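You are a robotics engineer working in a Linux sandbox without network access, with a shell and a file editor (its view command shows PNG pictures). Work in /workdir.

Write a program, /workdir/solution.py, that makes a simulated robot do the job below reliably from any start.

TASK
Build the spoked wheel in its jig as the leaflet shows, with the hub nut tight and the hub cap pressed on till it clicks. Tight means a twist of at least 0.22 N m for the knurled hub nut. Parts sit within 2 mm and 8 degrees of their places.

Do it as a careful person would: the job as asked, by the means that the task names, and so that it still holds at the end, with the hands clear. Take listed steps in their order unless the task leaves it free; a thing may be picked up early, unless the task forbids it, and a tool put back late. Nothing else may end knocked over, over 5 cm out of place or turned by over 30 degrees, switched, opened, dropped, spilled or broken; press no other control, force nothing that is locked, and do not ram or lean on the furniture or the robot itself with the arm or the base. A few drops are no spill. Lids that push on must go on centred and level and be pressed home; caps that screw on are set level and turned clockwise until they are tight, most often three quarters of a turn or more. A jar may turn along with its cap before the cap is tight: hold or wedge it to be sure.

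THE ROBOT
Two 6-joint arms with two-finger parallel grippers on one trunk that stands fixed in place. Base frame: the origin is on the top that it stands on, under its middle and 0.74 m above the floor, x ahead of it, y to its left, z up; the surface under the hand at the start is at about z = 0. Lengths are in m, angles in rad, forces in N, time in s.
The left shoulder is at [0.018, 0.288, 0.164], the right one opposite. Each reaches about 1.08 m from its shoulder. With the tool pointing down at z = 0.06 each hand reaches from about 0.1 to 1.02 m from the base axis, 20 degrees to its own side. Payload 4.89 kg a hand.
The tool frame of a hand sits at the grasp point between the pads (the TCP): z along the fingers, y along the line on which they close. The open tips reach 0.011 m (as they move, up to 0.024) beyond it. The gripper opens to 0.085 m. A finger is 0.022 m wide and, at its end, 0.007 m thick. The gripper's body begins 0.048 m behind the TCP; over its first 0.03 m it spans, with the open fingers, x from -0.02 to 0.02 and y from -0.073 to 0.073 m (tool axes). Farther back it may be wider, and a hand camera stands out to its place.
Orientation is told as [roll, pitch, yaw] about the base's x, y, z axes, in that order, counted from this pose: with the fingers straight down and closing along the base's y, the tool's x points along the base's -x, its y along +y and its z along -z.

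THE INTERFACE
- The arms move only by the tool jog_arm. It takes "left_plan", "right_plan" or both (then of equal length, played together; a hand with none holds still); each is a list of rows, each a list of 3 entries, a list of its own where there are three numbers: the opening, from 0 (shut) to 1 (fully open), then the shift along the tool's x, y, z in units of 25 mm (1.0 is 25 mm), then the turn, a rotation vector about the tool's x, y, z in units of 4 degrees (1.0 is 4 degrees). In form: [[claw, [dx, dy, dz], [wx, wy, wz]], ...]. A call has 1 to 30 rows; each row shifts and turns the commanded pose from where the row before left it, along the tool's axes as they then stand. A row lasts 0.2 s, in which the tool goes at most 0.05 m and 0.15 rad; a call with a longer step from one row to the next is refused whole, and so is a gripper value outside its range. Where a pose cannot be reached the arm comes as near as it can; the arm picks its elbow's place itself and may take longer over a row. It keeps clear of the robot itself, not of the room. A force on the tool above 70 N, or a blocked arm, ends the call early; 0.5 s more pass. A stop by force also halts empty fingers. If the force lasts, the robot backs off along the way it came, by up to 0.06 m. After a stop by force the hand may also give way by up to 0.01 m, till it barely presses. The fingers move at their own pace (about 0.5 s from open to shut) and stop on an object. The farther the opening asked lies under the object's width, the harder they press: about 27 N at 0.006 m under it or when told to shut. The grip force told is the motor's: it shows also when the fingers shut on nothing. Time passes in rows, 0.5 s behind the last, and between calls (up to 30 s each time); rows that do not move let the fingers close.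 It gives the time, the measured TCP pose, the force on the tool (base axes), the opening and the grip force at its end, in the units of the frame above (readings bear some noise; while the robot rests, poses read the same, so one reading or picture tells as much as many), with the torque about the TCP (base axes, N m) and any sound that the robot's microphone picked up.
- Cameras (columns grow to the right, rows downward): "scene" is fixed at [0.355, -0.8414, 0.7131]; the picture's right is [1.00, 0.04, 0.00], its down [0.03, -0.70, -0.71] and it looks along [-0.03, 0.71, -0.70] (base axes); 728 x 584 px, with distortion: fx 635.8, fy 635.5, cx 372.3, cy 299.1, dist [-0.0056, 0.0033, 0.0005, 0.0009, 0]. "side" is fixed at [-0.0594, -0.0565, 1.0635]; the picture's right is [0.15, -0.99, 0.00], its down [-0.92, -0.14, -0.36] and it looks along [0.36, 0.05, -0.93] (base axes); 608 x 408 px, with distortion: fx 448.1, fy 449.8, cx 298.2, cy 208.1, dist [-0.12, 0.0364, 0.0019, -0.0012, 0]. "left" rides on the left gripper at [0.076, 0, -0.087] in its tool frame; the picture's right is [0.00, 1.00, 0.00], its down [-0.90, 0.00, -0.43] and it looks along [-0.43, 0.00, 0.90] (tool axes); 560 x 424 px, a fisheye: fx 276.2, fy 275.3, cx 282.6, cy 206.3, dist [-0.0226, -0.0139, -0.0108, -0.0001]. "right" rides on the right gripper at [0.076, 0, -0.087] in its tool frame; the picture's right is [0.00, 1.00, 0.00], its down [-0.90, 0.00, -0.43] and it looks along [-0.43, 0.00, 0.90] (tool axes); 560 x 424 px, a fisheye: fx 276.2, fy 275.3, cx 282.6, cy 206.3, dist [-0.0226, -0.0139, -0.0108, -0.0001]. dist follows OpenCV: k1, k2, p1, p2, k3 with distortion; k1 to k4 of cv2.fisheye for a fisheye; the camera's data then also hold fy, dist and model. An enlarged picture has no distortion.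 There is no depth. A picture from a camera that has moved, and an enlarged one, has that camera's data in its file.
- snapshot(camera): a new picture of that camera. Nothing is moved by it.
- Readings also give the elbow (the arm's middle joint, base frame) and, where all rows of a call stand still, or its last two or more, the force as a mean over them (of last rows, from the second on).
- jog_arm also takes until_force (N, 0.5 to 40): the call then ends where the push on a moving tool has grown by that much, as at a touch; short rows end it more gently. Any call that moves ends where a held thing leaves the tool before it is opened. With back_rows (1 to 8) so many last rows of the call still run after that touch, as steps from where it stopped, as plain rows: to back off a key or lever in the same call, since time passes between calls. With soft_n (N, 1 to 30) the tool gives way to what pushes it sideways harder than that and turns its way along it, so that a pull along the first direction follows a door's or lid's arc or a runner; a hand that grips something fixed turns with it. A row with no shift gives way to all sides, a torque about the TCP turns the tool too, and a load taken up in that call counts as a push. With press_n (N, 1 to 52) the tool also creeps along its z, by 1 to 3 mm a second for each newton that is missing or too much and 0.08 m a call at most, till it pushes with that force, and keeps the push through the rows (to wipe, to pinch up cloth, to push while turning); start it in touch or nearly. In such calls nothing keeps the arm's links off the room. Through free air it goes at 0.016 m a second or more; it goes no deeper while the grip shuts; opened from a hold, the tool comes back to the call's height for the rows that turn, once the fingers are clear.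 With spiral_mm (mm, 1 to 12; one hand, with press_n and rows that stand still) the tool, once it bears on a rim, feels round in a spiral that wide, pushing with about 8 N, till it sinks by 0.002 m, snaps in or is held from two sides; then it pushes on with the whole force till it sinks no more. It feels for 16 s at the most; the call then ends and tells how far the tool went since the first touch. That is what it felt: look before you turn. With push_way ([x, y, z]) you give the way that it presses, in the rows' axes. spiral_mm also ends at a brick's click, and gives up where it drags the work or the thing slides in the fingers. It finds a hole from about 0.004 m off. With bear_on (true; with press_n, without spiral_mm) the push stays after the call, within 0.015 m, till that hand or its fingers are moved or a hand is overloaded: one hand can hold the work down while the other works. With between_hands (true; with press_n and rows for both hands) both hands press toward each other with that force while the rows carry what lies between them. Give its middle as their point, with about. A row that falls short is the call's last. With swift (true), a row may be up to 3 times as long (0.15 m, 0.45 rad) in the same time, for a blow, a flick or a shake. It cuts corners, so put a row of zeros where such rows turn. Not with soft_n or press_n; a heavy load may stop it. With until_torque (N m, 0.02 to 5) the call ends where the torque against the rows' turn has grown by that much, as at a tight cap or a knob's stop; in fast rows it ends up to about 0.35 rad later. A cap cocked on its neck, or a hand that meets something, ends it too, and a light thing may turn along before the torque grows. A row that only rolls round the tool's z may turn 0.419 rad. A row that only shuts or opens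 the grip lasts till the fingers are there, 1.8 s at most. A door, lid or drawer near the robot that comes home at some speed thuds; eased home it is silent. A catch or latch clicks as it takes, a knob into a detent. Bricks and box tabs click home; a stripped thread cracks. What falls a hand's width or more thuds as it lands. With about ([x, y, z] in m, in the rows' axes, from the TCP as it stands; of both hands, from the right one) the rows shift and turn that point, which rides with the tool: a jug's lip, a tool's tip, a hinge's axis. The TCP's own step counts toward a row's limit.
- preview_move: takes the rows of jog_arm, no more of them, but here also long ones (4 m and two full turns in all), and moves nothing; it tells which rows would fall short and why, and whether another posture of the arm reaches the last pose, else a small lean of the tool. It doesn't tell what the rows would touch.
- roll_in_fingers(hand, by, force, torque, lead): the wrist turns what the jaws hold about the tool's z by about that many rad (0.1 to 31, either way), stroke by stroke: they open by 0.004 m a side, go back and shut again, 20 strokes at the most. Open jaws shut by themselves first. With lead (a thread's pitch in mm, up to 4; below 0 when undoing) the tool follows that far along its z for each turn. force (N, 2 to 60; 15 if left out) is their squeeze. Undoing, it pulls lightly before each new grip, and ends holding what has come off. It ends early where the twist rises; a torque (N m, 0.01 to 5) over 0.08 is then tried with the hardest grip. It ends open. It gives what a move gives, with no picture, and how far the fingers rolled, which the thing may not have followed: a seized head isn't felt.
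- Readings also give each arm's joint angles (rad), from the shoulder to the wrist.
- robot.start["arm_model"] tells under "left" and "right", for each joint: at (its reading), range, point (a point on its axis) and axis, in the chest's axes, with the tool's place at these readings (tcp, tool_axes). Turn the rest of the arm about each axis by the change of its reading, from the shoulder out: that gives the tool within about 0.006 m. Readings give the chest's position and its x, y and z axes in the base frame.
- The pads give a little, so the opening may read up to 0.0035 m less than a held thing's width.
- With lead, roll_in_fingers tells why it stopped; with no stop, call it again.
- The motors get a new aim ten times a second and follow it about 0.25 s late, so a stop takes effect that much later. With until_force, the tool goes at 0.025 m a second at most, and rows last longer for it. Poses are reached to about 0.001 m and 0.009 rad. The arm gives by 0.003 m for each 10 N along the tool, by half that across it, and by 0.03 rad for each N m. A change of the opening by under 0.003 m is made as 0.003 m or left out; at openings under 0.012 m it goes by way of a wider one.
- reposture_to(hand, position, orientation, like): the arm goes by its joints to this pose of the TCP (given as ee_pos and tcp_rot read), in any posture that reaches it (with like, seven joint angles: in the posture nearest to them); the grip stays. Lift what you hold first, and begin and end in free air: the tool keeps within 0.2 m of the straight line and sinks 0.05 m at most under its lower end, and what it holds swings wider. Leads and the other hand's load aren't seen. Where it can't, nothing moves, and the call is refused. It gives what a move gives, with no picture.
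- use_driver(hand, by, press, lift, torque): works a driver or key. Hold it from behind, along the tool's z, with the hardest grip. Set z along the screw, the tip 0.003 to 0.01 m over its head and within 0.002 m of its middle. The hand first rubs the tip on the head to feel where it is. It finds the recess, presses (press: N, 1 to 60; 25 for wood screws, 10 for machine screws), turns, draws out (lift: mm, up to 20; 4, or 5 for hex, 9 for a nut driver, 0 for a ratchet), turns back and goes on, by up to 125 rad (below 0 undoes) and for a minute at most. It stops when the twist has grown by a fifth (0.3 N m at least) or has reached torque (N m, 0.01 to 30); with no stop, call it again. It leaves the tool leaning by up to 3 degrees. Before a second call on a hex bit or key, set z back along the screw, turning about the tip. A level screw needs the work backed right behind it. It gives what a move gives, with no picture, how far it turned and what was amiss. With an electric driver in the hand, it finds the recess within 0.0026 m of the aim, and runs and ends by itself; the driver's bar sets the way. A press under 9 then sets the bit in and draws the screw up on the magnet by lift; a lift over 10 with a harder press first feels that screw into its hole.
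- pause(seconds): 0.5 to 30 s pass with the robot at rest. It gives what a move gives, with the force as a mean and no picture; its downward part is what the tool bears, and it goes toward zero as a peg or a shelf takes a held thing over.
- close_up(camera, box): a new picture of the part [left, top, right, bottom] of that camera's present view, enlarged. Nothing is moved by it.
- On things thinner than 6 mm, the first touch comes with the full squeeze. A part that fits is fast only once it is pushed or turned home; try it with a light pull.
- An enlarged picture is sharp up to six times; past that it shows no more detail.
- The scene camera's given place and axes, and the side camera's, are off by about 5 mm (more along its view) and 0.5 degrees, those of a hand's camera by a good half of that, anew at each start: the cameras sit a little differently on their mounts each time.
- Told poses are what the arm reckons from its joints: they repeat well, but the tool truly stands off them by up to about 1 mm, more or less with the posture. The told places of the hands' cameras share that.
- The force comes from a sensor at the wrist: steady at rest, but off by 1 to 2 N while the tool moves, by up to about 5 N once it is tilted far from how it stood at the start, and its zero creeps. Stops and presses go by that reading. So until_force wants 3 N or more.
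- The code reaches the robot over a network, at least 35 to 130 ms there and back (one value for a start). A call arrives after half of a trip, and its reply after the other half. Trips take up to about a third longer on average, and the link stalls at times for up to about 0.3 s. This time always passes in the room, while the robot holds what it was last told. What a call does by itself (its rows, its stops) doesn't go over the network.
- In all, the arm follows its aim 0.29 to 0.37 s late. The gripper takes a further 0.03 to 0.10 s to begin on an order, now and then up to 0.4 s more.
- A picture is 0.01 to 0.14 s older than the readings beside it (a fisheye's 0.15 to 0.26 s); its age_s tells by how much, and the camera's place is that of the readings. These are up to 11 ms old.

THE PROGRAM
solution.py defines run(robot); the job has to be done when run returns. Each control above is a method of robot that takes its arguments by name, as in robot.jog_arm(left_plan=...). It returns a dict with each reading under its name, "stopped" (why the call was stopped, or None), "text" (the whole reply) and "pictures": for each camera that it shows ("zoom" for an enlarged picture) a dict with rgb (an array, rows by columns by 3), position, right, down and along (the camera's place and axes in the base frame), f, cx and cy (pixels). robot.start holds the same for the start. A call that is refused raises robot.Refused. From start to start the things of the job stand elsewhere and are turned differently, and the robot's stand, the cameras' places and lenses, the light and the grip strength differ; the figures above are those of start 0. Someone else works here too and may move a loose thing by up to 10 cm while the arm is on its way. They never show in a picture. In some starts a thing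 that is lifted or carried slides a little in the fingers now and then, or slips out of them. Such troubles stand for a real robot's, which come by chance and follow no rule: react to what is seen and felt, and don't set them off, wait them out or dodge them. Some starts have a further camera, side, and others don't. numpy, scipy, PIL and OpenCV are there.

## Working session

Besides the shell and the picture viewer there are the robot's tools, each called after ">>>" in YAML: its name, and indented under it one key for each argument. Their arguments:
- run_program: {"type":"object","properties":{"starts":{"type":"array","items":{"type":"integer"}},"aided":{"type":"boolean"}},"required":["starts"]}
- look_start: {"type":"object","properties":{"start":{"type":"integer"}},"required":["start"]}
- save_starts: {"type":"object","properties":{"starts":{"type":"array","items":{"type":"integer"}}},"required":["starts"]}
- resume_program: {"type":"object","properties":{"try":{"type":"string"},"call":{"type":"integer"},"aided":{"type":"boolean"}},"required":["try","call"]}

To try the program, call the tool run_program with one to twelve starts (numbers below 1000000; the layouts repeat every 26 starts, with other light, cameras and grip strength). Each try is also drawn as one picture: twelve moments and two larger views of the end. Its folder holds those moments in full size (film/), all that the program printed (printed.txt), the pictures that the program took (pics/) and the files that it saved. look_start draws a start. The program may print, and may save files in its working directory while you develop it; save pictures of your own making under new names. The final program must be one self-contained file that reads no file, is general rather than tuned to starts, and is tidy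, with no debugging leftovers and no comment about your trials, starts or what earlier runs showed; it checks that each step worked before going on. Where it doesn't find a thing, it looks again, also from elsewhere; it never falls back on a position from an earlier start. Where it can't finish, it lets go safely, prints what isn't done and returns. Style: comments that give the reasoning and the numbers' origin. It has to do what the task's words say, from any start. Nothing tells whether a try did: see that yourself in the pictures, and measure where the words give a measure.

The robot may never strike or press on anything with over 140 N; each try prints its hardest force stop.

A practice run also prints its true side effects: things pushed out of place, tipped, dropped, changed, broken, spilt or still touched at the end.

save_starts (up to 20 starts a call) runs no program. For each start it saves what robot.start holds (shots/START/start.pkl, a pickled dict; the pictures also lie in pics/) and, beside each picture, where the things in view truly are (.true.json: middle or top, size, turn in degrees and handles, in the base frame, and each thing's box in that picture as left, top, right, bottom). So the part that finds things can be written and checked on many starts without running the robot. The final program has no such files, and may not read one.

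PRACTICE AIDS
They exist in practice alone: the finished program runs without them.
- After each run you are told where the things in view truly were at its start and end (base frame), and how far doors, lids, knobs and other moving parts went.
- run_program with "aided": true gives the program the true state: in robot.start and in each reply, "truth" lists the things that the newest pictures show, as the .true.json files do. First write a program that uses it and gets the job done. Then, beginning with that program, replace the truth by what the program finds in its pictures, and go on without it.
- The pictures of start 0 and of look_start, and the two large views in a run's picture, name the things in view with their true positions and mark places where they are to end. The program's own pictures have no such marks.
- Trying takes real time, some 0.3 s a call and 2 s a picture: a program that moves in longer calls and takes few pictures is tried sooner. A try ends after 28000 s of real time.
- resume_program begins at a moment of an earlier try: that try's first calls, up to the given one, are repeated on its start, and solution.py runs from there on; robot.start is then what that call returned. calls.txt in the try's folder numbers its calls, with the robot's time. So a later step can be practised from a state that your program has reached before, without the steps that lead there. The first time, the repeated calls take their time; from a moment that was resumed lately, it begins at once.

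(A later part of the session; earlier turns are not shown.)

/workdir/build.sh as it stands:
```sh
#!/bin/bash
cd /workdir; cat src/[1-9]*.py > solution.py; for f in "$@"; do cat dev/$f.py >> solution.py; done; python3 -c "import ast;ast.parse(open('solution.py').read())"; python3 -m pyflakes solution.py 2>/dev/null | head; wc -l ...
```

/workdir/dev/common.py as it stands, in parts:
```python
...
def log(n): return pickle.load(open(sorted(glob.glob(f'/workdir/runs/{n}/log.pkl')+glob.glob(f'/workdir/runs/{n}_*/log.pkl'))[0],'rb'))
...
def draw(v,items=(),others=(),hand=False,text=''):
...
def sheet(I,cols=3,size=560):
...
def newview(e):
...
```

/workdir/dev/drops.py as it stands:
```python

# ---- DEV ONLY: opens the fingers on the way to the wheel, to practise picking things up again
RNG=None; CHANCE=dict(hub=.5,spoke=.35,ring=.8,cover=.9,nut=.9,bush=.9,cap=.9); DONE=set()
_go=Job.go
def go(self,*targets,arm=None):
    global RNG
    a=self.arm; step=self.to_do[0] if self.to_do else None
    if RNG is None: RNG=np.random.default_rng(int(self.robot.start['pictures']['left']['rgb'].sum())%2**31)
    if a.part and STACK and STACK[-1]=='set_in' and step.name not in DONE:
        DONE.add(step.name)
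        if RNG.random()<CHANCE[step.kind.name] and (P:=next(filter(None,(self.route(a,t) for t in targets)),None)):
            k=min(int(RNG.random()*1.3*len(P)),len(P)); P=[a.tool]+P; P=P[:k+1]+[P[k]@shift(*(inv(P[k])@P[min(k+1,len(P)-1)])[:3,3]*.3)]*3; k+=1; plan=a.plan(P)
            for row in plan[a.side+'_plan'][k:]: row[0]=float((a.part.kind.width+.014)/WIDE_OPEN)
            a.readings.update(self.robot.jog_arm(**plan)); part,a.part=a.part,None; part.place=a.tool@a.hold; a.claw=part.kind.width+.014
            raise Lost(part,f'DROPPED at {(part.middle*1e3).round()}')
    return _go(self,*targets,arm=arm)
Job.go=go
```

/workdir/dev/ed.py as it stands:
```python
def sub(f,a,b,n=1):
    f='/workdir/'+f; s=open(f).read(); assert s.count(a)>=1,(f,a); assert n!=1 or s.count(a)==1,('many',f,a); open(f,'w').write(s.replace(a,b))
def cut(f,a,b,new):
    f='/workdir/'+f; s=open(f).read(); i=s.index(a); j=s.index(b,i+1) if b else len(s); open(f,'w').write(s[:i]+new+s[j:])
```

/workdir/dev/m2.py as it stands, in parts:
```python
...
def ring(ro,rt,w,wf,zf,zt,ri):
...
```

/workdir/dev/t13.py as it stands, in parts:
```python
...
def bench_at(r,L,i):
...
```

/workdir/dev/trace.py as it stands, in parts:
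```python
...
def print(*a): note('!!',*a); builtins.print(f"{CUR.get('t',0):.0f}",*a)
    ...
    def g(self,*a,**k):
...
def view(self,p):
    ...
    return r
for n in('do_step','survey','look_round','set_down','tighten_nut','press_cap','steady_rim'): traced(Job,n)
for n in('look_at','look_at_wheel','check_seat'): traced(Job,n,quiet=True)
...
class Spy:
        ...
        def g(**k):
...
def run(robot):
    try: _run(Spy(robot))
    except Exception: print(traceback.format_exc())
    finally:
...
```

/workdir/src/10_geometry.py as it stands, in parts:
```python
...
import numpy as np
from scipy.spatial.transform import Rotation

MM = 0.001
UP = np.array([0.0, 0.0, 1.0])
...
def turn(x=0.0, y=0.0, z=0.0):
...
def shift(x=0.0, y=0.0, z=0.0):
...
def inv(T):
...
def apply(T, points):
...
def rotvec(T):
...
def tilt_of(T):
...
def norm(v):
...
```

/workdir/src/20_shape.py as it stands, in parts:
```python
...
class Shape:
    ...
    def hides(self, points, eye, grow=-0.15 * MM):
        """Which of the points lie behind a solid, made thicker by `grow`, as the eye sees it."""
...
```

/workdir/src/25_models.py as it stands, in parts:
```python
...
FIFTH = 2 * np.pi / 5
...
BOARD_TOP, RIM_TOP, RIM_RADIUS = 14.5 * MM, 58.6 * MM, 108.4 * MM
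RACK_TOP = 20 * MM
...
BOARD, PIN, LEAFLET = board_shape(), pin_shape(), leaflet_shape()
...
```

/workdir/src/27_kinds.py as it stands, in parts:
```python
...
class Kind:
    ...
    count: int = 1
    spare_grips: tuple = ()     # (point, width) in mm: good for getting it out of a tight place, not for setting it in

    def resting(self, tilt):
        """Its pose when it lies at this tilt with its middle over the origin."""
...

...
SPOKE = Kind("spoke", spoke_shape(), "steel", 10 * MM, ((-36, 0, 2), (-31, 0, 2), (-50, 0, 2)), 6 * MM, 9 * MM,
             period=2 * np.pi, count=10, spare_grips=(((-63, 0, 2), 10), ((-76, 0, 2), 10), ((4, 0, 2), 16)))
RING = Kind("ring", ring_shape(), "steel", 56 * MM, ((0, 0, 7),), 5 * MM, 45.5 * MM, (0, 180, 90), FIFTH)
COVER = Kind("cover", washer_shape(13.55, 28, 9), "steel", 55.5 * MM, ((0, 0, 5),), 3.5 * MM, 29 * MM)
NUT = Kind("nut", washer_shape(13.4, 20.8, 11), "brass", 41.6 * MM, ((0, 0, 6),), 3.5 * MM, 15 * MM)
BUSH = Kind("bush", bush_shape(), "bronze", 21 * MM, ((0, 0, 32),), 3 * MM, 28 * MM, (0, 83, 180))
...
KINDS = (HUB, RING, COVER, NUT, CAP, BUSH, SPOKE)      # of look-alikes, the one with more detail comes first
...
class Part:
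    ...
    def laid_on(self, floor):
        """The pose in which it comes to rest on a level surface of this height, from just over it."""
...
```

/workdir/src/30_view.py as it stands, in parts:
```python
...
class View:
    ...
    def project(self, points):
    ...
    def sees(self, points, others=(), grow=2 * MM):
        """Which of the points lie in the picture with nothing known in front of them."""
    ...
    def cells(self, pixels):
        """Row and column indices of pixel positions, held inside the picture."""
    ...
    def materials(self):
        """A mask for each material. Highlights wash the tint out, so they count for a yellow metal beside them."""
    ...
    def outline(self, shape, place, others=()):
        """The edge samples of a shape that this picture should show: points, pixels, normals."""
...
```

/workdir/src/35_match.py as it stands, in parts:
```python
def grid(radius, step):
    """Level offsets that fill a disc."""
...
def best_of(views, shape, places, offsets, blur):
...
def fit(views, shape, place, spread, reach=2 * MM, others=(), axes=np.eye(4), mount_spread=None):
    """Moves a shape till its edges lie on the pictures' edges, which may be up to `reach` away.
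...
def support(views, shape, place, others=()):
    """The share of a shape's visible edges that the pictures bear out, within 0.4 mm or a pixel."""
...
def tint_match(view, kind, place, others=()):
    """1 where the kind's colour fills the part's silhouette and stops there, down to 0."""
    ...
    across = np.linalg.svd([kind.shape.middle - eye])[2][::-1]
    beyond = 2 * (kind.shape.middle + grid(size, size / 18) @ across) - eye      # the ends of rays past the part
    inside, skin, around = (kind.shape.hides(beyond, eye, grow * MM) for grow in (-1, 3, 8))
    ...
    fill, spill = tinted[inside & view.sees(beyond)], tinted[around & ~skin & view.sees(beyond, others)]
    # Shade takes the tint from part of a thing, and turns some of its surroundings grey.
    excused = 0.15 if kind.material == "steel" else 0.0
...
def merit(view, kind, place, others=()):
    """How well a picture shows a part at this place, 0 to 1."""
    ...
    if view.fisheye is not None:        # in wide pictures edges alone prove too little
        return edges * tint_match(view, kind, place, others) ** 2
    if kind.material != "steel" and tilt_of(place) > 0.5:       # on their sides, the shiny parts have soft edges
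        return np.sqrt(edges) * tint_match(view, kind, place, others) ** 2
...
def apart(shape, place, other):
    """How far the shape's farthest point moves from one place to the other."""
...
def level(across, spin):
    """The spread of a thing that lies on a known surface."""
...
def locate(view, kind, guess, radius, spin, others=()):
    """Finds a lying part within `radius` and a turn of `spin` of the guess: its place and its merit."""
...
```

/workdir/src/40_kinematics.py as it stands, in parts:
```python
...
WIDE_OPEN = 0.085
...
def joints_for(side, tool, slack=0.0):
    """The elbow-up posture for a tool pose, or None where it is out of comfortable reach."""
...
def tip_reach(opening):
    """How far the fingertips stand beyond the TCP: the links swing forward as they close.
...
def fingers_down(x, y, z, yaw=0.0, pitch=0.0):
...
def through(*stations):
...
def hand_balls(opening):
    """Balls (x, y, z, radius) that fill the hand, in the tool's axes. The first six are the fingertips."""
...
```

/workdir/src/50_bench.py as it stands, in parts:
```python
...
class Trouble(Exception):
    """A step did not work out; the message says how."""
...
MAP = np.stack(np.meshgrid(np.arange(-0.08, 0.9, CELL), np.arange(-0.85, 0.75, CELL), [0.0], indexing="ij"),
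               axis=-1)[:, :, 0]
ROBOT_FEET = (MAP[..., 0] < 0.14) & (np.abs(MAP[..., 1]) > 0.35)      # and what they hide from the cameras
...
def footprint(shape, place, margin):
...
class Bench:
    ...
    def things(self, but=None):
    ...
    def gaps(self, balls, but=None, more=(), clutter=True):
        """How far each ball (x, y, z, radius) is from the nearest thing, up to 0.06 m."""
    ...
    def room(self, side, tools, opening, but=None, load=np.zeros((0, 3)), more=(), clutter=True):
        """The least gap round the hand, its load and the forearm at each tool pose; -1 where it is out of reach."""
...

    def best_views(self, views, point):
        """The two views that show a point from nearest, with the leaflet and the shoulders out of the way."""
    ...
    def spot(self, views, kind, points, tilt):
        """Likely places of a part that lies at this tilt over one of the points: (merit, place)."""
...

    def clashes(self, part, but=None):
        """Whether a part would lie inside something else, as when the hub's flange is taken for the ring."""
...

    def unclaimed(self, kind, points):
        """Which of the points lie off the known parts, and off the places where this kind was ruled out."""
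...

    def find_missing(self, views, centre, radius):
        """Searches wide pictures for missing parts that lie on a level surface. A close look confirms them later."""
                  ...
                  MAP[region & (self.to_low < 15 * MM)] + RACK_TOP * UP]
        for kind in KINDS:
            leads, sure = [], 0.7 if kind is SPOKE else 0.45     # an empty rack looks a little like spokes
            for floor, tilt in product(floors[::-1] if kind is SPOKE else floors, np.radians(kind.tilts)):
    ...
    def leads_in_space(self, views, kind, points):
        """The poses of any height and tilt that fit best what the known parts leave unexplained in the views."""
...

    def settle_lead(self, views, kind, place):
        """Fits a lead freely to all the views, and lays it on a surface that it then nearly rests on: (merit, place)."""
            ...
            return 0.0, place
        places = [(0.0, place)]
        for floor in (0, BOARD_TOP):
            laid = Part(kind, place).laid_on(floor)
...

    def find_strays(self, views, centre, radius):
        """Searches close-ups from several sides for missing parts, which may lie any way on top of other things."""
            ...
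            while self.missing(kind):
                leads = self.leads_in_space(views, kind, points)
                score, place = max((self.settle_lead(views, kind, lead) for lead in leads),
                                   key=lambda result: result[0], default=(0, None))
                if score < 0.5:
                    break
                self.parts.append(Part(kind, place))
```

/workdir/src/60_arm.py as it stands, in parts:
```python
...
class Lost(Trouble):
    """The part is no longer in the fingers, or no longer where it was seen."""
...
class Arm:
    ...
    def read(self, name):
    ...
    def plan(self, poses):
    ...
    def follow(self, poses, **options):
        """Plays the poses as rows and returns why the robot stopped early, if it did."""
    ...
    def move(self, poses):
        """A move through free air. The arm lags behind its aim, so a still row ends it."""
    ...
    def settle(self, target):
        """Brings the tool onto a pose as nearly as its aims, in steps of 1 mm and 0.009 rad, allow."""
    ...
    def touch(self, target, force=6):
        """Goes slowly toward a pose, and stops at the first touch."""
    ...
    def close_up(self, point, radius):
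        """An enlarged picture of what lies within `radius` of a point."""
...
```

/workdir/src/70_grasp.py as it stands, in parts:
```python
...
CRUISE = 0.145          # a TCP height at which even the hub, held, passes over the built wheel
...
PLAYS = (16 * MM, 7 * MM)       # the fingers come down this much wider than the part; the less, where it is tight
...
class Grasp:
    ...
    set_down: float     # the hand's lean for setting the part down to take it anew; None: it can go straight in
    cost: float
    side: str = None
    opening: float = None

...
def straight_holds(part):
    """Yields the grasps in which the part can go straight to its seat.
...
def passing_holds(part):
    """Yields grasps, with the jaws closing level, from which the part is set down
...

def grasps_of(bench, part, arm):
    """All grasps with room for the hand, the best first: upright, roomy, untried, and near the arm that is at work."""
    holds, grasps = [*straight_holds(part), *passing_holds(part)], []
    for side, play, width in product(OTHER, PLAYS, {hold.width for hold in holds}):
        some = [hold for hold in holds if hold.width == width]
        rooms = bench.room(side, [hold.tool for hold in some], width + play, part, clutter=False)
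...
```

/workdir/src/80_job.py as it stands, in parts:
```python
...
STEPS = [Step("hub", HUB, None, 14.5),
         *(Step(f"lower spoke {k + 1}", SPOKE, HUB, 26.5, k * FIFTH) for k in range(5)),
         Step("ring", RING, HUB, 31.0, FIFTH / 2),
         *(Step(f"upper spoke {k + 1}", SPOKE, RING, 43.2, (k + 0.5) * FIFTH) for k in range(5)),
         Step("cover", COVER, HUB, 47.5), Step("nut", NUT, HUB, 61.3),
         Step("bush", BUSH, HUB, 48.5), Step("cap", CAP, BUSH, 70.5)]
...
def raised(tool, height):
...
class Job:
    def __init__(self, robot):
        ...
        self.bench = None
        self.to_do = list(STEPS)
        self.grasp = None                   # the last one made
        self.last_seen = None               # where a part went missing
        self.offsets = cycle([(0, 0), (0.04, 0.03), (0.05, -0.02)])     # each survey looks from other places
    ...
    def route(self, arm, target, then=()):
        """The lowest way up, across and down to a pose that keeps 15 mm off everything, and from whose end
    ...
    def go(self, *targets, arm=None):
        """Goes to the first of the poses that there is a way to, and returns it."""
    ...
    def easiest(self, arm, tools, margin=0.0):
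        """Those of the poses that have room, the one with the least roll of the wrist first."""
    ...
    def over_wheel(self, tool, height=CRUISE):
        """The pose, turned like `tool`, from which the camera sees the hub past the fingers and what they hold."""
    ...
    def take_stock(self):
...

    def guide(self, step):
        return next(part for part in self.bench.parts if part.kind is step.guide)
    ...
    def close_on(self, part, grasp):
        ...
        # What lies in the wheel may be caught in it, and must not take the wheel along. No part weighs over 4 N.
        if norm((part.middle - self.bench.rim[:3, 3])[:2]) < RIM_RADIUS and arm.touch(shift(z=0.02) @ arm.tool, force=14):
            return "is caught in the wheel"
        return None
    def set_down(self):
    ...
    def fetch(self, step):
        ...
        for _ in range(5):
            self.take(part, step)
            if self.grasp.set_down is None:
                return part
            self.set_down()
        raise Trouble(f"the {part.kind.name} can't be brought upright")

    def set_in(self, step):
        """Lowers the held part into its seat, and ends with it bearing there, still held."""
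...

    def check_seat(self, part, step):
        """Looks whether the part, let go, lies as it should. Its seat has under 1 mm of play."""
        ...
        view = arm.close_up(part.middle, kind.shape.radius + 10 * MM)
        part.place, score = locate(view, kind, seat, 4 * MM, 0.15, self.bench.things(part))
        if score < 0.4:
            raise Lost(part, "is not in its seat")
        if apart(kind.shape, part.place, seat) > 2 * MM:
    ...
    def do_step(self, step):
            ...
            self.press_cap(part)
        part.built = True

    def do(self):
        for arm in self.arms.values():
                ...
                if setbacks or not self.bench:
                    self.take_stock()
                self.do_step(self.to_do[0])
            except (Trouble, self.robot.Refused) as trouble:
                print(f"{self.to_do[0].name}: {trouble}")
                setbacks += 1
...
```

```bash
cd /workdir && cp -r src dev/old/src_025 && cat > /tmp/e10.py <<'E'
exec(open('/workdir/dev/ed.py').read())
cut('src/35_match.py','    if kind.material != "steel" and tilt_of','    return edges\n','''    if kind.material != "steel":        # the yellow metals shine, which softens their edges, but their colour tells
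        return max(edges, np.sqrt(edges) * tint_match(view, kind, place, others) ** 2)
''')
cut('src/35_match.py','    beyond = 2 * (kind.shape.middle','    # Shade takes','''    plane = kind.shape.middle + grid(size, size / 18) @ across
    inside, skin, around = (kind.shape.hides(2 * plane - eye, eye, grow * MM) for grow in (-1, 3, 8))
    plane, beyond = apply(place, plane), apply(place, 2 * plane - eye)
    tinted = view.materials[kind.material][view.cells(view.project(plane))]
    fill, spill = tinted[inside & view.sees(plane, others, 0)], tinted[around & ~skin & view.sees(beyond, others)]
''')
sub('src/80_job.py','''        part.place, score = locate(view, kind, seat, 4 * MM, 0.15, self.bench.things(part))
        if score < 0.4:
''','''        part.place, _ = locate(view, kind, seat, 4 * MM, 0.15, self.bench.things(part))
        if support([view], kind.shape, part.place, self.bench.things(part)) < 0.4:
''')
cut('src/50_bench.py','    def clashes(','    def unclaimed','''    def gaps_round(self, part, but=None, clutter=True):
        core = apply(part.place, part.kind.shape.core)
        return self.gaps(np.c_[core, 0 * core[:, 0]], but, clutter=clutter)

    def clashes(self, part, but=None):
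        """Whether a part would lie inside something else, as when the hub's flange is taken for the ring."""
        return part.foot < -4 * MM or np.mean(self.gaps_round(part, but, clutter=False) < 0) > 0.25

''')
sub('src/50_bench.py','''        places = [(0.0, place)]
''','''        places = [(0.0 if self.gaps_round(Part(kind, place)).min() < 6 * MM else -0.15, place)]     # nothing props it
''')
# wall grips
sub('src/27_kinds.py','''    def resting(self''','''    bore: float = 0.0       # the radius of a hole that a fingertip goes into

    def resting(self''')
sub('src/27_kinds.py','not for setting it in\n\n    bore','not for setting it in\n    bore')
sub('src/27_kinds.py','(0, 180, 90), FIFTH)','(0, 180, 90), FIFTH, bore=13.5 * MM)')
sub('src/27_kinds.py','3.5 * MM, 29 * MM)','3.5 * MM, 29 * MM, bore=13.5 * MM)')
sub('src/27_kinds.py','3.5 * MM, 15 * MM)','3.5 * MM, 15 * MM, bore=13.5 * MM)')
sub('src/70_grasp.py','''def grasps_of(''','''def wall_holds(part):
    """Yields grasps with one finger in the part's hole, which need the least room round it."""
    kind, middle = part.kind, part.kind.shape.middle
    if kind.bore:
        inner = np.sqrt(kind.bore ** 2 - (11 * MM) ** 2)        # the flat pad bears on the hole with its edges
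        face = part.place @ shift(*middle) @ turn(y=np.pi * (part.place[2, 2] < 0))
        for spin, side in product(np.arange(24) * np.pi / 12, (-1, 1)):
            tool = face @ fingers_down(0, 0, -1.5 * MM, spin) @ shift(0, side * (inner / 2 + kind.width / 4), -tip_reach(0))
            if tilt_of(face) < 0.9:
                yield Grasp(tool, kind.width / 2 - inner, 0.0, 8 + 2 * tilt_of(part.place))


def grasps_of(''')
sub('src/70_grasp.py','[*straight_holds(part), *passing_holds(part)]','[*straight_holds(part), *passing_holds(part), *wall_holds(part)]')
cut('src/80_job.py','    def set_in(self','    def check_seat','''    def feel_for_seat(self, target, kind):
        """Lowers the held part toward its seat, and tells whether it got there."""
        arm, below = self.arm, shift(z=-3 * MM) @ target
        home = target[2, 3] + (1.8 if kind is NUT else 3) * MM      # from 3 mm it drops in, but the nut has a shoulder there
        arm.touch(below)
        # Dragged over an edge, the round parts rock and creep in the fingers, so they first try spot by spot.
        for offset in sorted(grid(1.2 * MM, 0.8 * MM), key=norm)[1:]:
            if arm.tool[2, 3] > home and not kind.period:
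                arm.move([shift(z=3 * MM) @ arm.tool, shift(*offset) @ raised(target, arm.tool[2, 3] + 3 * MM)])
                arm.touch(shift(*offset) @ below, force=4)
        for _ in range(2):
            if arm.tool[2, 3] > home:
                arm.follow([arm.tool] * 5, press_n=10, spiral_mm=3, push_way=(-arm.tool[2, :3]).tolist())
        return arm.tool[2, 3] < home

    def set_in(self, step):
        """Brings the held part into its seat, and ends with it bearing there, still held."""
        arm, kind = self.arm, step.kind
        for attempt in range(3):
            self.go(*self.easiest(arm, [self.over_wheel(seat @ inv(arm.hold)) for seat in self.seats(step)]))
            self.look_in_hand(doubt=attempt > 0)
            self.look_at_wheel(step)
            target = min((seat @ inv(arm.hold) for seat in self.seats(step)),
                         key=lambda tool: norm(rotvec(inv(arm.tool) @ tool)))
            tips = hand_balls(kind.width)[:6]
            tips[:, :3] = apply(shift(z=2 * MM) @ target, tips[:, :3])
            if self.bench.gaps(tips, arm.part, clutter=False).min() < 0:
                raise Trouble(f"the {kind.name} has slid too far in the fingers")
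            above = shift(z=kind.entry + 5 * MM) @ target
            arm.move(through(arm.tool, raised(above, CRUISE - 0.02), above))
            arm.settle(above)
            if self.feel_for_seat(target, kind):
                return
            arm.settle(raised(arm.tool, CRUISE))
        raise Trouble(f"the {kind.name} won't go into its seat")

''')
E
python3 /tmp/e10.py; cat > /tmp/q.py <<'E'
import sys; a=sys.argv[1:]; sys.argv=['x']; __name__='x'
exec(open('dev/t13.py').read())
r=a[0]; L=log(r); i=int(a[1]); e=L[i]; B=bench_at(r,L,i); V=[newview(L[k]) for k in(i,i+2,i+4)]; n=len(B.parts)
B.find_strays(V,e['hunt']['centre'],.14); part=B.parts[-1]; print(part.kind.name,part.middle,np.degrees(tilt_of(part.place)),[(round(float(s),2),round(np.degrees(tilt_of(p)))) for s,p in sorted(SL,key=lambda x:-x[0])[:5]])
class A: tool=e['tool']; side=e['hand']; joints=joints_for(e['hand'],e['tool'],.05)
t=time.time(); G=grasps_of(B,part,A); print(len(G),round(time.time()-t,1),[(g.side,round(g.cost,1),g.set_down,round(g.width*1e3),round(g.opening*1e3),round(B.room(g.side,[g.tool],g.opening,part,clutter=False)[0]*1e3,1)) for g in G[:4]])
sheet([draw(v,[(part.kind.shape,part.place)],B.things(part)) for v in V],3,500)
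E
cp /tmp/q.py dev/t15.py; python3 dev/t13.py 025_start21:89,95,102 024_start23:123,147 | cut -c1-200; python3 dev/t15.py 025_start2 78 | sed 's/np.float64//g'
```

```text
025_start21 89 7s [(0.58, 11), (0.38, 147), (0.3, 25), (0.29, 93), (0.21, 96), (0.16, 165)] cap [ 472. -440.   14.] None None 
025_start21 95 6s [(0.46, 154), (0.29, 17), (0.29, 154), (0.26, 141), (0.23, 12), (0.22, 91)] 
025_start21 102 7s [(0.84, 0), (0.57, 23), (0.54, 180), (0.47, 28), (0.46, 65), (0.32, 151)] cap [ 473. -443.   10.] None None 
024_start23 123 6s [(0.69, 83), (0.69, 83), (0.49, 83), (0.24, 63), (0.07, 157), (0.0, 11)] bush [ 369. -196.    9.] None None 
024_start23 147 0s [] 
cover [ 0.37  -0.029  0.035] 1.6087301592422985 [(0.67, 2), (0.66, 5), (0.44, 30), (0.43, 12), (0.26, 37)]
23 0.3 [('right', (8.8), 0.0, 20, 36, (4.6)), ('left', (8.9), 0.0, 20, 36, (4.6)), ('left', (9.1), 0.0, 20, 36, (4.6)), ('right', (9.6), 0.0, 20, 27, (3.6))]
```

View /workdir/view/s.jpg

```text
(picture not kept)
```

```bash
cd /workdir; grep -A1 "left the tool" runs/02*/trace.txt | grep -v "^--" | sed 's/runs.//; s/.trace.txt//; s/ stopped in row//; s/the held thing left the tool//; s/\] \[.*//; s/slipped.*//; s/  */ /g' | paste - - | sed 's/\t.*!!/ /' | cut -c1-170; grep -h "slid\|inhand" runs/02[145]*/trace.txt | python3 -c "
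import sys,re
for l in sys.stdin:
    v=[float(x) for x in re.findall(r'-?\d+\.\d*',l)][1:]
    if len(v)==6 and (max(map(abs,v[:3]))>2.5 or max(map(abs,v[3:]))>2.5): print(l.strip())
"; ls -d runs/02[145]* | wc -l
```

```text
021_start0: 323.6 * jog_arm 201 {} | 22 (left hand): ; the commanded pose is now the measured one | thud [451.6 211.2 145.4  ring: the ring 
021_start11: 126.8 * jog_arm 68 {} | 10 (right hand): ; the commanded pose is now the measured one | thud [342.1 -35.2 144.3  lower spoke 1: the spoke 
021_start4: 581.9 * jog_arm 392 {} | 4 (left hand): ; the commanded pose is now the measured one | None [ 55.8 -281.6 124.2  nut: the nut 
024_start23: 393.7 * jog_arm 217 {} | 4 (right hand): ; the commanded pose is now the measured one | None [507.7 244. 122.4  ring: the ring 
024_start23: 461.1 * jog_arm 260 {} | 4 (right hand): ; the commanded pose is now the measured one | None [ 154.9 -190.9 140.9  upper spoke 1: the spoke 
024_start23: 598.4 * jog_arm 345 {} | 4 (left hand): ; the commanded pose is now the measured one | None [ 204.5 -340.1 140.6  upper spoke 3: the spoke 
025_start14: 409.0 * jog_arm 258 {} | 12 (left hand): ; the commanded pose is now the measured one | thud [ 231.5 -249.9 144.7  upper spoke 3: the spoke 
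025_start2: 491.7 * jog_arm 323 {} | 17 (right hand): ; the commanded pose is now the measured one | None [341.9 -44.6 144.   cover: the cover 
025_start23: 800.4 * jog_arm 468 {} | 27 (left hand): ; the commanded pose is now the measured one | None [ 303.7 -234.8 58.6  bush: the bush 
516.2   inhand [-7.9  0.5  7.1] [0.  0.2 0.1]
550.3   inhand [ 1.9  0.2 -0.9] [ -0.  -10.   -0.4]
369.1   inhand [ 0.  -0.   2.8] [ 0.  -0.5 -0.1]
468.8   inhand [-1.9  0.4  3.3] [ 0.  -3.2  0.3]
816.2   inhand [ 5.5  0.2 -5.6] [  0.  -24.7   0. ]
842.1   inhand [-4.9  0.1  4.9] [-0.1 -0.5 -0.2]
452.2   inhand [0.2 0.2 0.2] [0. 3. 0.]
811.1   inhand [-0.6  0.4  0.1] [-0.1  3.3  0.1]
573.5   inhand [0.1 0.3 5.3] [ 0.  0. -0.]
824.8   inhand [ -6.6  -0.1 -13.7] [-0.1  0.9  0. ]
859.6   inhand [  3.5   0.1 -14.2] [ 0.2 -3.6  0. ]
783.7   inhand [-1.1  0.  -8.2] [ 0.1  8.  -0.1]
825.3   inhand [ -3.2  -0.1 -12.6] [ 0.3  8.5 -0.5]
755.6   inhand [-0.6  0.3 -2.6] [ 0.  -0.  -0.1]
24
```

```bash
cd /workdir && cat > /tmp/e11.py <<'E'
exec(open('/workdir/dev/ed.py').read())
sub('src/10_geometry.py','from scipy.spatial.transform','from scipy.sparse.csgraph import dijkstra\nfrom scipy.spatial import cKDTree\nfrom scipy.spatial.transform')
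# resting leads
cut('src/50_bench.py','    def find_missing(','        for kind in KINDS:\n            leads, sure','''    def floors(self, centre, radius):
        """Points round a centre on the three level surfaces: the table, the jig's board and the racks."""
        region = (self.to_tall > 0) & ~footprint(LEAFLET, self.leaflet, 0) & ~ROBOT_FEET
        region &= norm((MAP - centre)[..., :2]) < radius
        on_board = footprint(BOARD, self.board, 0)
        return [MAP[region & ~on_board], MAP[region & on_board] + BOARD_TOP * UP,
                MAP[region & (self.to_low < 15 * MM)] + RACK_TOP * UP]

    def find_missing(self, views, centre, radius):
        """Searches wide pictures for missing parts that lie on a level surface. A close look confirms them later."""
        floors = self.floors(centre, radius)
''')
sub('src/50_bench.py','''                leads = self.leads_in_space(views, kind, points)
''','''                leads = self.leads_in_space(views, kind, points)
                for floor, tilt in product(self.floors(centre, radius)[:2], np.radians(kind.tilts)):
                    found = self.spot(views, kind, floor, tilt) if len(floor) else []
                    leads += [place for _, place in sorted(found, key=lambda lead: -lead[0])[:1]]
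''')
sub('src/50_bench.py','''    def best_views(''','''    def in_wheel(self, part):
        return norm((part.middle - self.rim[:3, 3])[:2]) < RIM_RADIUS

    def way_out(self, part, tool, opening):
        """Tool poses that lift a gripped part out from between other things, keeping 2 mm off them if it can."""
        core, fingers = apply(part.place, part.kind.shape.core), hand_balls(opening)[:18]
        core = core[::1 + len(core) // 150]
        balls = np.r_[np.c_[core, np.full(len(core), 2 * MM)], np.c_[apply(tool, fingers[:, :3]), fingers[:, 3]]]
        shifts = np.concatenate([grid(33 * MM, 3 * MM) + z * MM * UP for z in range(0, 43, 3)])
        gaps = self.gaps((balls + np.c_[shifts, 0 * shifts[:, 0]][:, None]).reshape(-1, 4), part, clutter=False)
        toll = 1 + np.maximum(2 - gaps.reshape(len(shifts), -1).min(1) / MM, 0) ** 3
        steps = cKDTree(shifts).sparse_distance_matrix(cKDTree(shifts), 5.3 * MM).tocsr().multiply(toll).tocsr()
        costs, before = dijkstra(steps, indices=norm(shifts).argmin(), return_predecessors=True)
        way = [np.where(shifts[:, 2] > 41 * MM, costs, np.inf).argmin()]
        while before[way[-1]] >= 0:
            way.append(before[way[-1]])
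        return [shift(*shifts[k]) @ tool for k in way[-2::-1]]

    def best_views(''')
cut('src/80_job.py','        if norm((part.middle - self.bench.rim[:3, 3])[:2]) < RIM_RADIUS and','            return "is caught','''        if self.bench.in_wheel(part) and arm.follow(self.bench.way_out(part, arm.tool, grasp.width), until_force=14):
''')
# plays
sub('src/70_grasp.py','''    cost: float
    side''','''    cost: float
    plays: tuple = PLAYS
    side''')
sub('src/70_grasp.py','8 + 2 * tilt_of(part.place))','7 + 2 * tilt_of(part.place), PLAYS[1:])')
sub('src/70_grasp.py','if hold.width == width]','if hold.width == width and play in hold.plays]')
# spokes check
sub('src/80_job.py','''        self.to_do = list(STEPS)
''','''        self.to_do = list(STEPS)
        self.uncovered = []                 # (step, part) of the spokes that nothing holds in their seats yet
''')
sub('src/80_job.py','''    def guide(self, step):''','''    def check_spokes(self):
        """Makes sure that nothing has knocked a spoke out of its seat; if so, that spoke is the next step."""
        if not self.uncovered:
            return
        arm, bench = self.arm, self.bench
        arm.claw = WIDE_OPEN
        self.go(*self.easiest(arm, [self.over_wheel(fingers_down(0, 0, 0, k * np.pi / 4), 0.2) for k in range(8)]))
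        self.look_at_wheel(self.uncovered[0][0])
        view = arm.close_up(bench.rim[:3, 3] + 0.04 * UP, 0.12)
        for step, spoke in self.uncovered:
            seat, others = self.seats(step)[0], bench.things(spoke)
            in_view = len(view.outline(SPOKE.shape, seat, others)[0]) > 50
            if in_view and locate(view, SPOKE, seat, 2 * MM, 0.03, others)[1] < 0.5:
                self.uncovered.remove((step, spoke))
                self.to_do.insert(0, step)
                raise Lost(spoke, "was knocked out of its seat")

    def guide(self, step):''')
sub('src/80_job.py','''            self.take(part, step)
            if self.grasp.set_down is None:
                return part
            self.set_down()
''','''            among_spokes = part.kind in (RING, COVER) and self.bench.in_wheel(part)
            self.take(part, step)
            if self.grasp.set_down is None and not among_spokes:
                return part
            self.set_down()
            if among_spokes:
                self.check_spokes()
''')
sub('src/80_job.py','''        part.built = True
''','''        part.built = True
        self.uncovered = [*self.uncovered, (step, part)] if step.kind is SPOKE else []
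''')
sub('src/80_job.py','''                    self.take_stock()
''','''                    self.take_stock()
                if setbacks or self.to_do[0].kind is not SPOKE:
                    self.check_spokes()
''')
open('/workdir/dev/drops.py','w').write('''

# ---- DEV ONLY: opens the fingers on the way to the wheel, to practise picking things up again
RNG=None; CHANCE=dict(hub=.4,spoke=.25,ring=.5,cover=.6,nut=.6,bush=.7,cap=.8); DONE=set()
_go=Job.go
def go(self,*targets,arm=None):
    global RNG
    a=self.arm; step=self.to_do[0] if self.to_do else None
    if RNG is None: RNG=np.random.default_rng(int(self.robot.start['pictures']['left']['rgb'].sum())%2**31)
    if a.part and STACK and STACK[-1]=='set_in' and step.name not in DONE:
        DONE.add(step.name)
        if RNG.random()<CHANCE[step.kind.name] and (P:=next(filter(None,(self.route(a,t) for t in targets)),None)):
            k=min(int(RNG.random()*2*len(P)),len(P)); P=[a.tool]+P; P=P[:k+1]+[P[k]@shift(*(inv(P[k])@P[min(k+1,len(P)-1)])[:3,3]*.3)]*3; k+=1; plan=a.plan(P[-30:] if len(P)<=30 else (a.follow(P[:-10]),P[-10:])[1])
            for row in plan[a.side+'_plan'][-3:]: row[0]=float((a.part.kind.width+.014)/WIDE_OPEN)
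            a.readings.update(self.robot.jog_arm(**plan)); part,a.part=a.part,None; part.place=a.tool@a.hold; a.claw=part.kind.width+.014
            raise Lost(part,f'DROPPED at {(part.middle*1e3).round()}')
    return _go(self,*targets,arm=arm)
Job.go=go
_ts=Job.look_round
def lr(self,p):
    CUR['lr']=CUR.get('lr',{}); n=CUR['lr'][self.to_do[0].name]=CUR['lr'].get(self.to_do[0].name,0)+1
    if n>7: raise SystemError('too many hunts')
    return _ts(self,p)
Job.look_round=lr
''')
sub('dev/trace.py',"    except Exception: print(traceback.format_exc())","    except SystemError as e: print(e)\n    except Exception: print(traceback.format_exc()[-700:])")
sub('dev/trace.py',"('do_step','survey',","('do_step','check_spokes','survey',")
E
python3 /tmp/e11.py; cat >> dev/t15.py <<'E'
if G and B.in_wheel(part): t=time.time(); W=B.way_out(part,G[0].tool,G[0].width); print([((w-G[0].tool)[:3,3]*1e3).round().astype(int).tolist() for w in W],time.time()-t)
E
python3 dev/t13.py 025_start21:89,95,102 024_start23:123,147,71 | cut -c1-200 & python3 dev/t15.py 025_start2 78 | sed 's/np.float64//g'; wait
```

```text
cover [ 0.37  -0.029  0.035] 1.6087301592422985 [(0.67, 2), (0.66, 5), (0.44, 30), (0.43, 12), (0.26, 37)]
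17 0.3 [('right', (8.6), 0.0, 20, 27, (3.6)), ('left', (8.7), 0.0, 20, 27, (3.6)), ('left', (8.9), 0.0, 20, 27, (3.6)), ('right', (9.2), 0.0, 20, 27, (3.5))]
[[0, -3, 3], [0, -3, 6], [0, -3, 9], [0, -3, 12], [0, -3, 15], [0, -3, 18], [0, -3, 21], [0, -3, 24], [0, -3, 27], [0, -3, 30], [0, -3, 33], [0, -3, 36], [0, -3, 39], [0, -3, 42]] 5.648598670959473
025_start21 89 14s [(0.82, 0), (0.58, 11), (0.57, 180), (0.38, 147), (0.3, 25), (0.29, 93)] cap [ 474. -441.   10.] None None 
025_start21 95 12s [(0.53, 180), (0.46, 154), (0.29, 17), (0.29, 154), (0.26, 141), (0.23, 12)] cap [ 473. -439.   12.] None None 
025_start21 102 13s [(0.84, 0), (0.84, 0), (0.58, 180), (0.57, 23), (0.54, 180), (0.47, 28)] cap [ 473. -443.   10.] None None 
024_start23 71 15s [(0.99, 1), (0.67, 25), (0.49, 0), (0.34, 33), (0.31, 12), (0.24, 31)] spoke [ 148. -194.   22.] None None 
024_start23 123 10s [(0.7, 83), (0.69, 83), (0.69, 83), (0.49, 83), (0.27, 180), (0.24, 0)] bush [ 369. -195.    9.] None None 
024_start23 147 1s [] 
```

```bash
cd /workdir && cat > /tmp/e12.py <<'E'
exec(open('/workdir/dev/ed.py').read())
cut('src/50_bench.py','    def settle_lead(','    def find_strays','''    def settle_lead(self, views, kind, lead):
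        """Fits a lead to all the views, freely or on a surface that it nearly rests on: (merit, place)."""
        others, spread = self.things(), np.array([4, 4, 4, 200, 200, 200]) * MM
        free = fit(views, kind.shape, lead, spread, 5 * MM, others)
        spun = [free @ turn(z=k * FIFTH / 18) for k in range(18 if kind.period == FIFTH else 1)]
        free = best_of(views, kind.shape, spun, grid(9 * MM, 1.5 * MM), MM)
        free = fit(views, kind.shape, free, spread, 2.5 * MM, others)
        propped = self.gaps_round(Part(kind, free)).min() < 6 * MM
        found = [(self.judge(views, kind, free) - 0.15 * (not propped), free)]
        for place, floor in product((lead, free), (0, BOARD_TOP)):
            laid = Part(kind, place).laid_on(floor)
            if apart(kind.shape, laid, place) < 5 * MM:
                laid = fit(views, kind.shape, laid, level(2 * MM, 0.05), 2 * MM, others)
                found.append((self.judge(views, kind, laid) + 0.05, laid))
        return max(found, key=lambda result: result[0])

    def judge(self, views, kind, place):
        """The arm's errors differ from view to view, so each view may shift the part a little before it judges."""
        if self.clashes(Part(kind, place)):
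            return 0.0
        others = self.things()
        seen = [(view, kind, fit([view], kind.shape, place, level(MM, 0), 1.5 * MM, others), others) for view in views]
        return np.mean([merit(*sight) * np.sqrt(tint_match(*sight)) for sight in seen])

''')
E
python3 /tmp/e12.py; python3 dev/t13.py 025_start21:89,95 023_start2:48,60 | cut -c1-200 & python3 dev/t13.py 023_start21:11,28 025_start2:78 | cut -c1-200; wait; ./build.sh trace drops
```

```text
023_start21 11 27s [(0.85, 0), (0.85, 0), (0.85, 0), (0.85, 0), (0.33, 110), (0.18, 90)] hub [357. 227.  31.] [ 1. -0. -0.] 0 
023_start21 28 14s [(1.04, 0), (1.04, 0), (0.57, 0), (0.48, 20), (0.28, 32), (0.16, 34)] spoke [201. 120.   2.] [-0. -1.  0.] 0 
025_start2 78 9s [(0.67, 2), (0.66, 5), (0.44, 30), (0.43, 12), (0.26, 37), (0.15, 21)] cover [370. -29.  35.] None None 
025_start21 89 13s [(0.82, 0), (0.79, 0), (0.58, 11), (0.57, 180), (0.38, 147), (0.36, 93)] cap [ 474. -441.   10.] None None 
025_start21 95 12s [(0.79, 0), (0.57, 180), (0.46, 154), (0.29, 17), (0.29, 154), (0.26, 141)] cap [ 473. -443.   10.] None None 
023_start2 48 19s [(0.76, 0), (0.76, 0), (0.76, 0), (0.56, 180), (0.33, 180), (0.2, 90)] ring [491. 221.   8.] [-0.  1.  0.] 0 
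023_start2 60 17s [(0.58, 90), (0.35, 90), (0.26, 90), (0.19, 0), (0.17, 180), (0.04, 163)] ring [442. 274.  28.] [-1.  1. -0.] 90 
2053 solution.py
```

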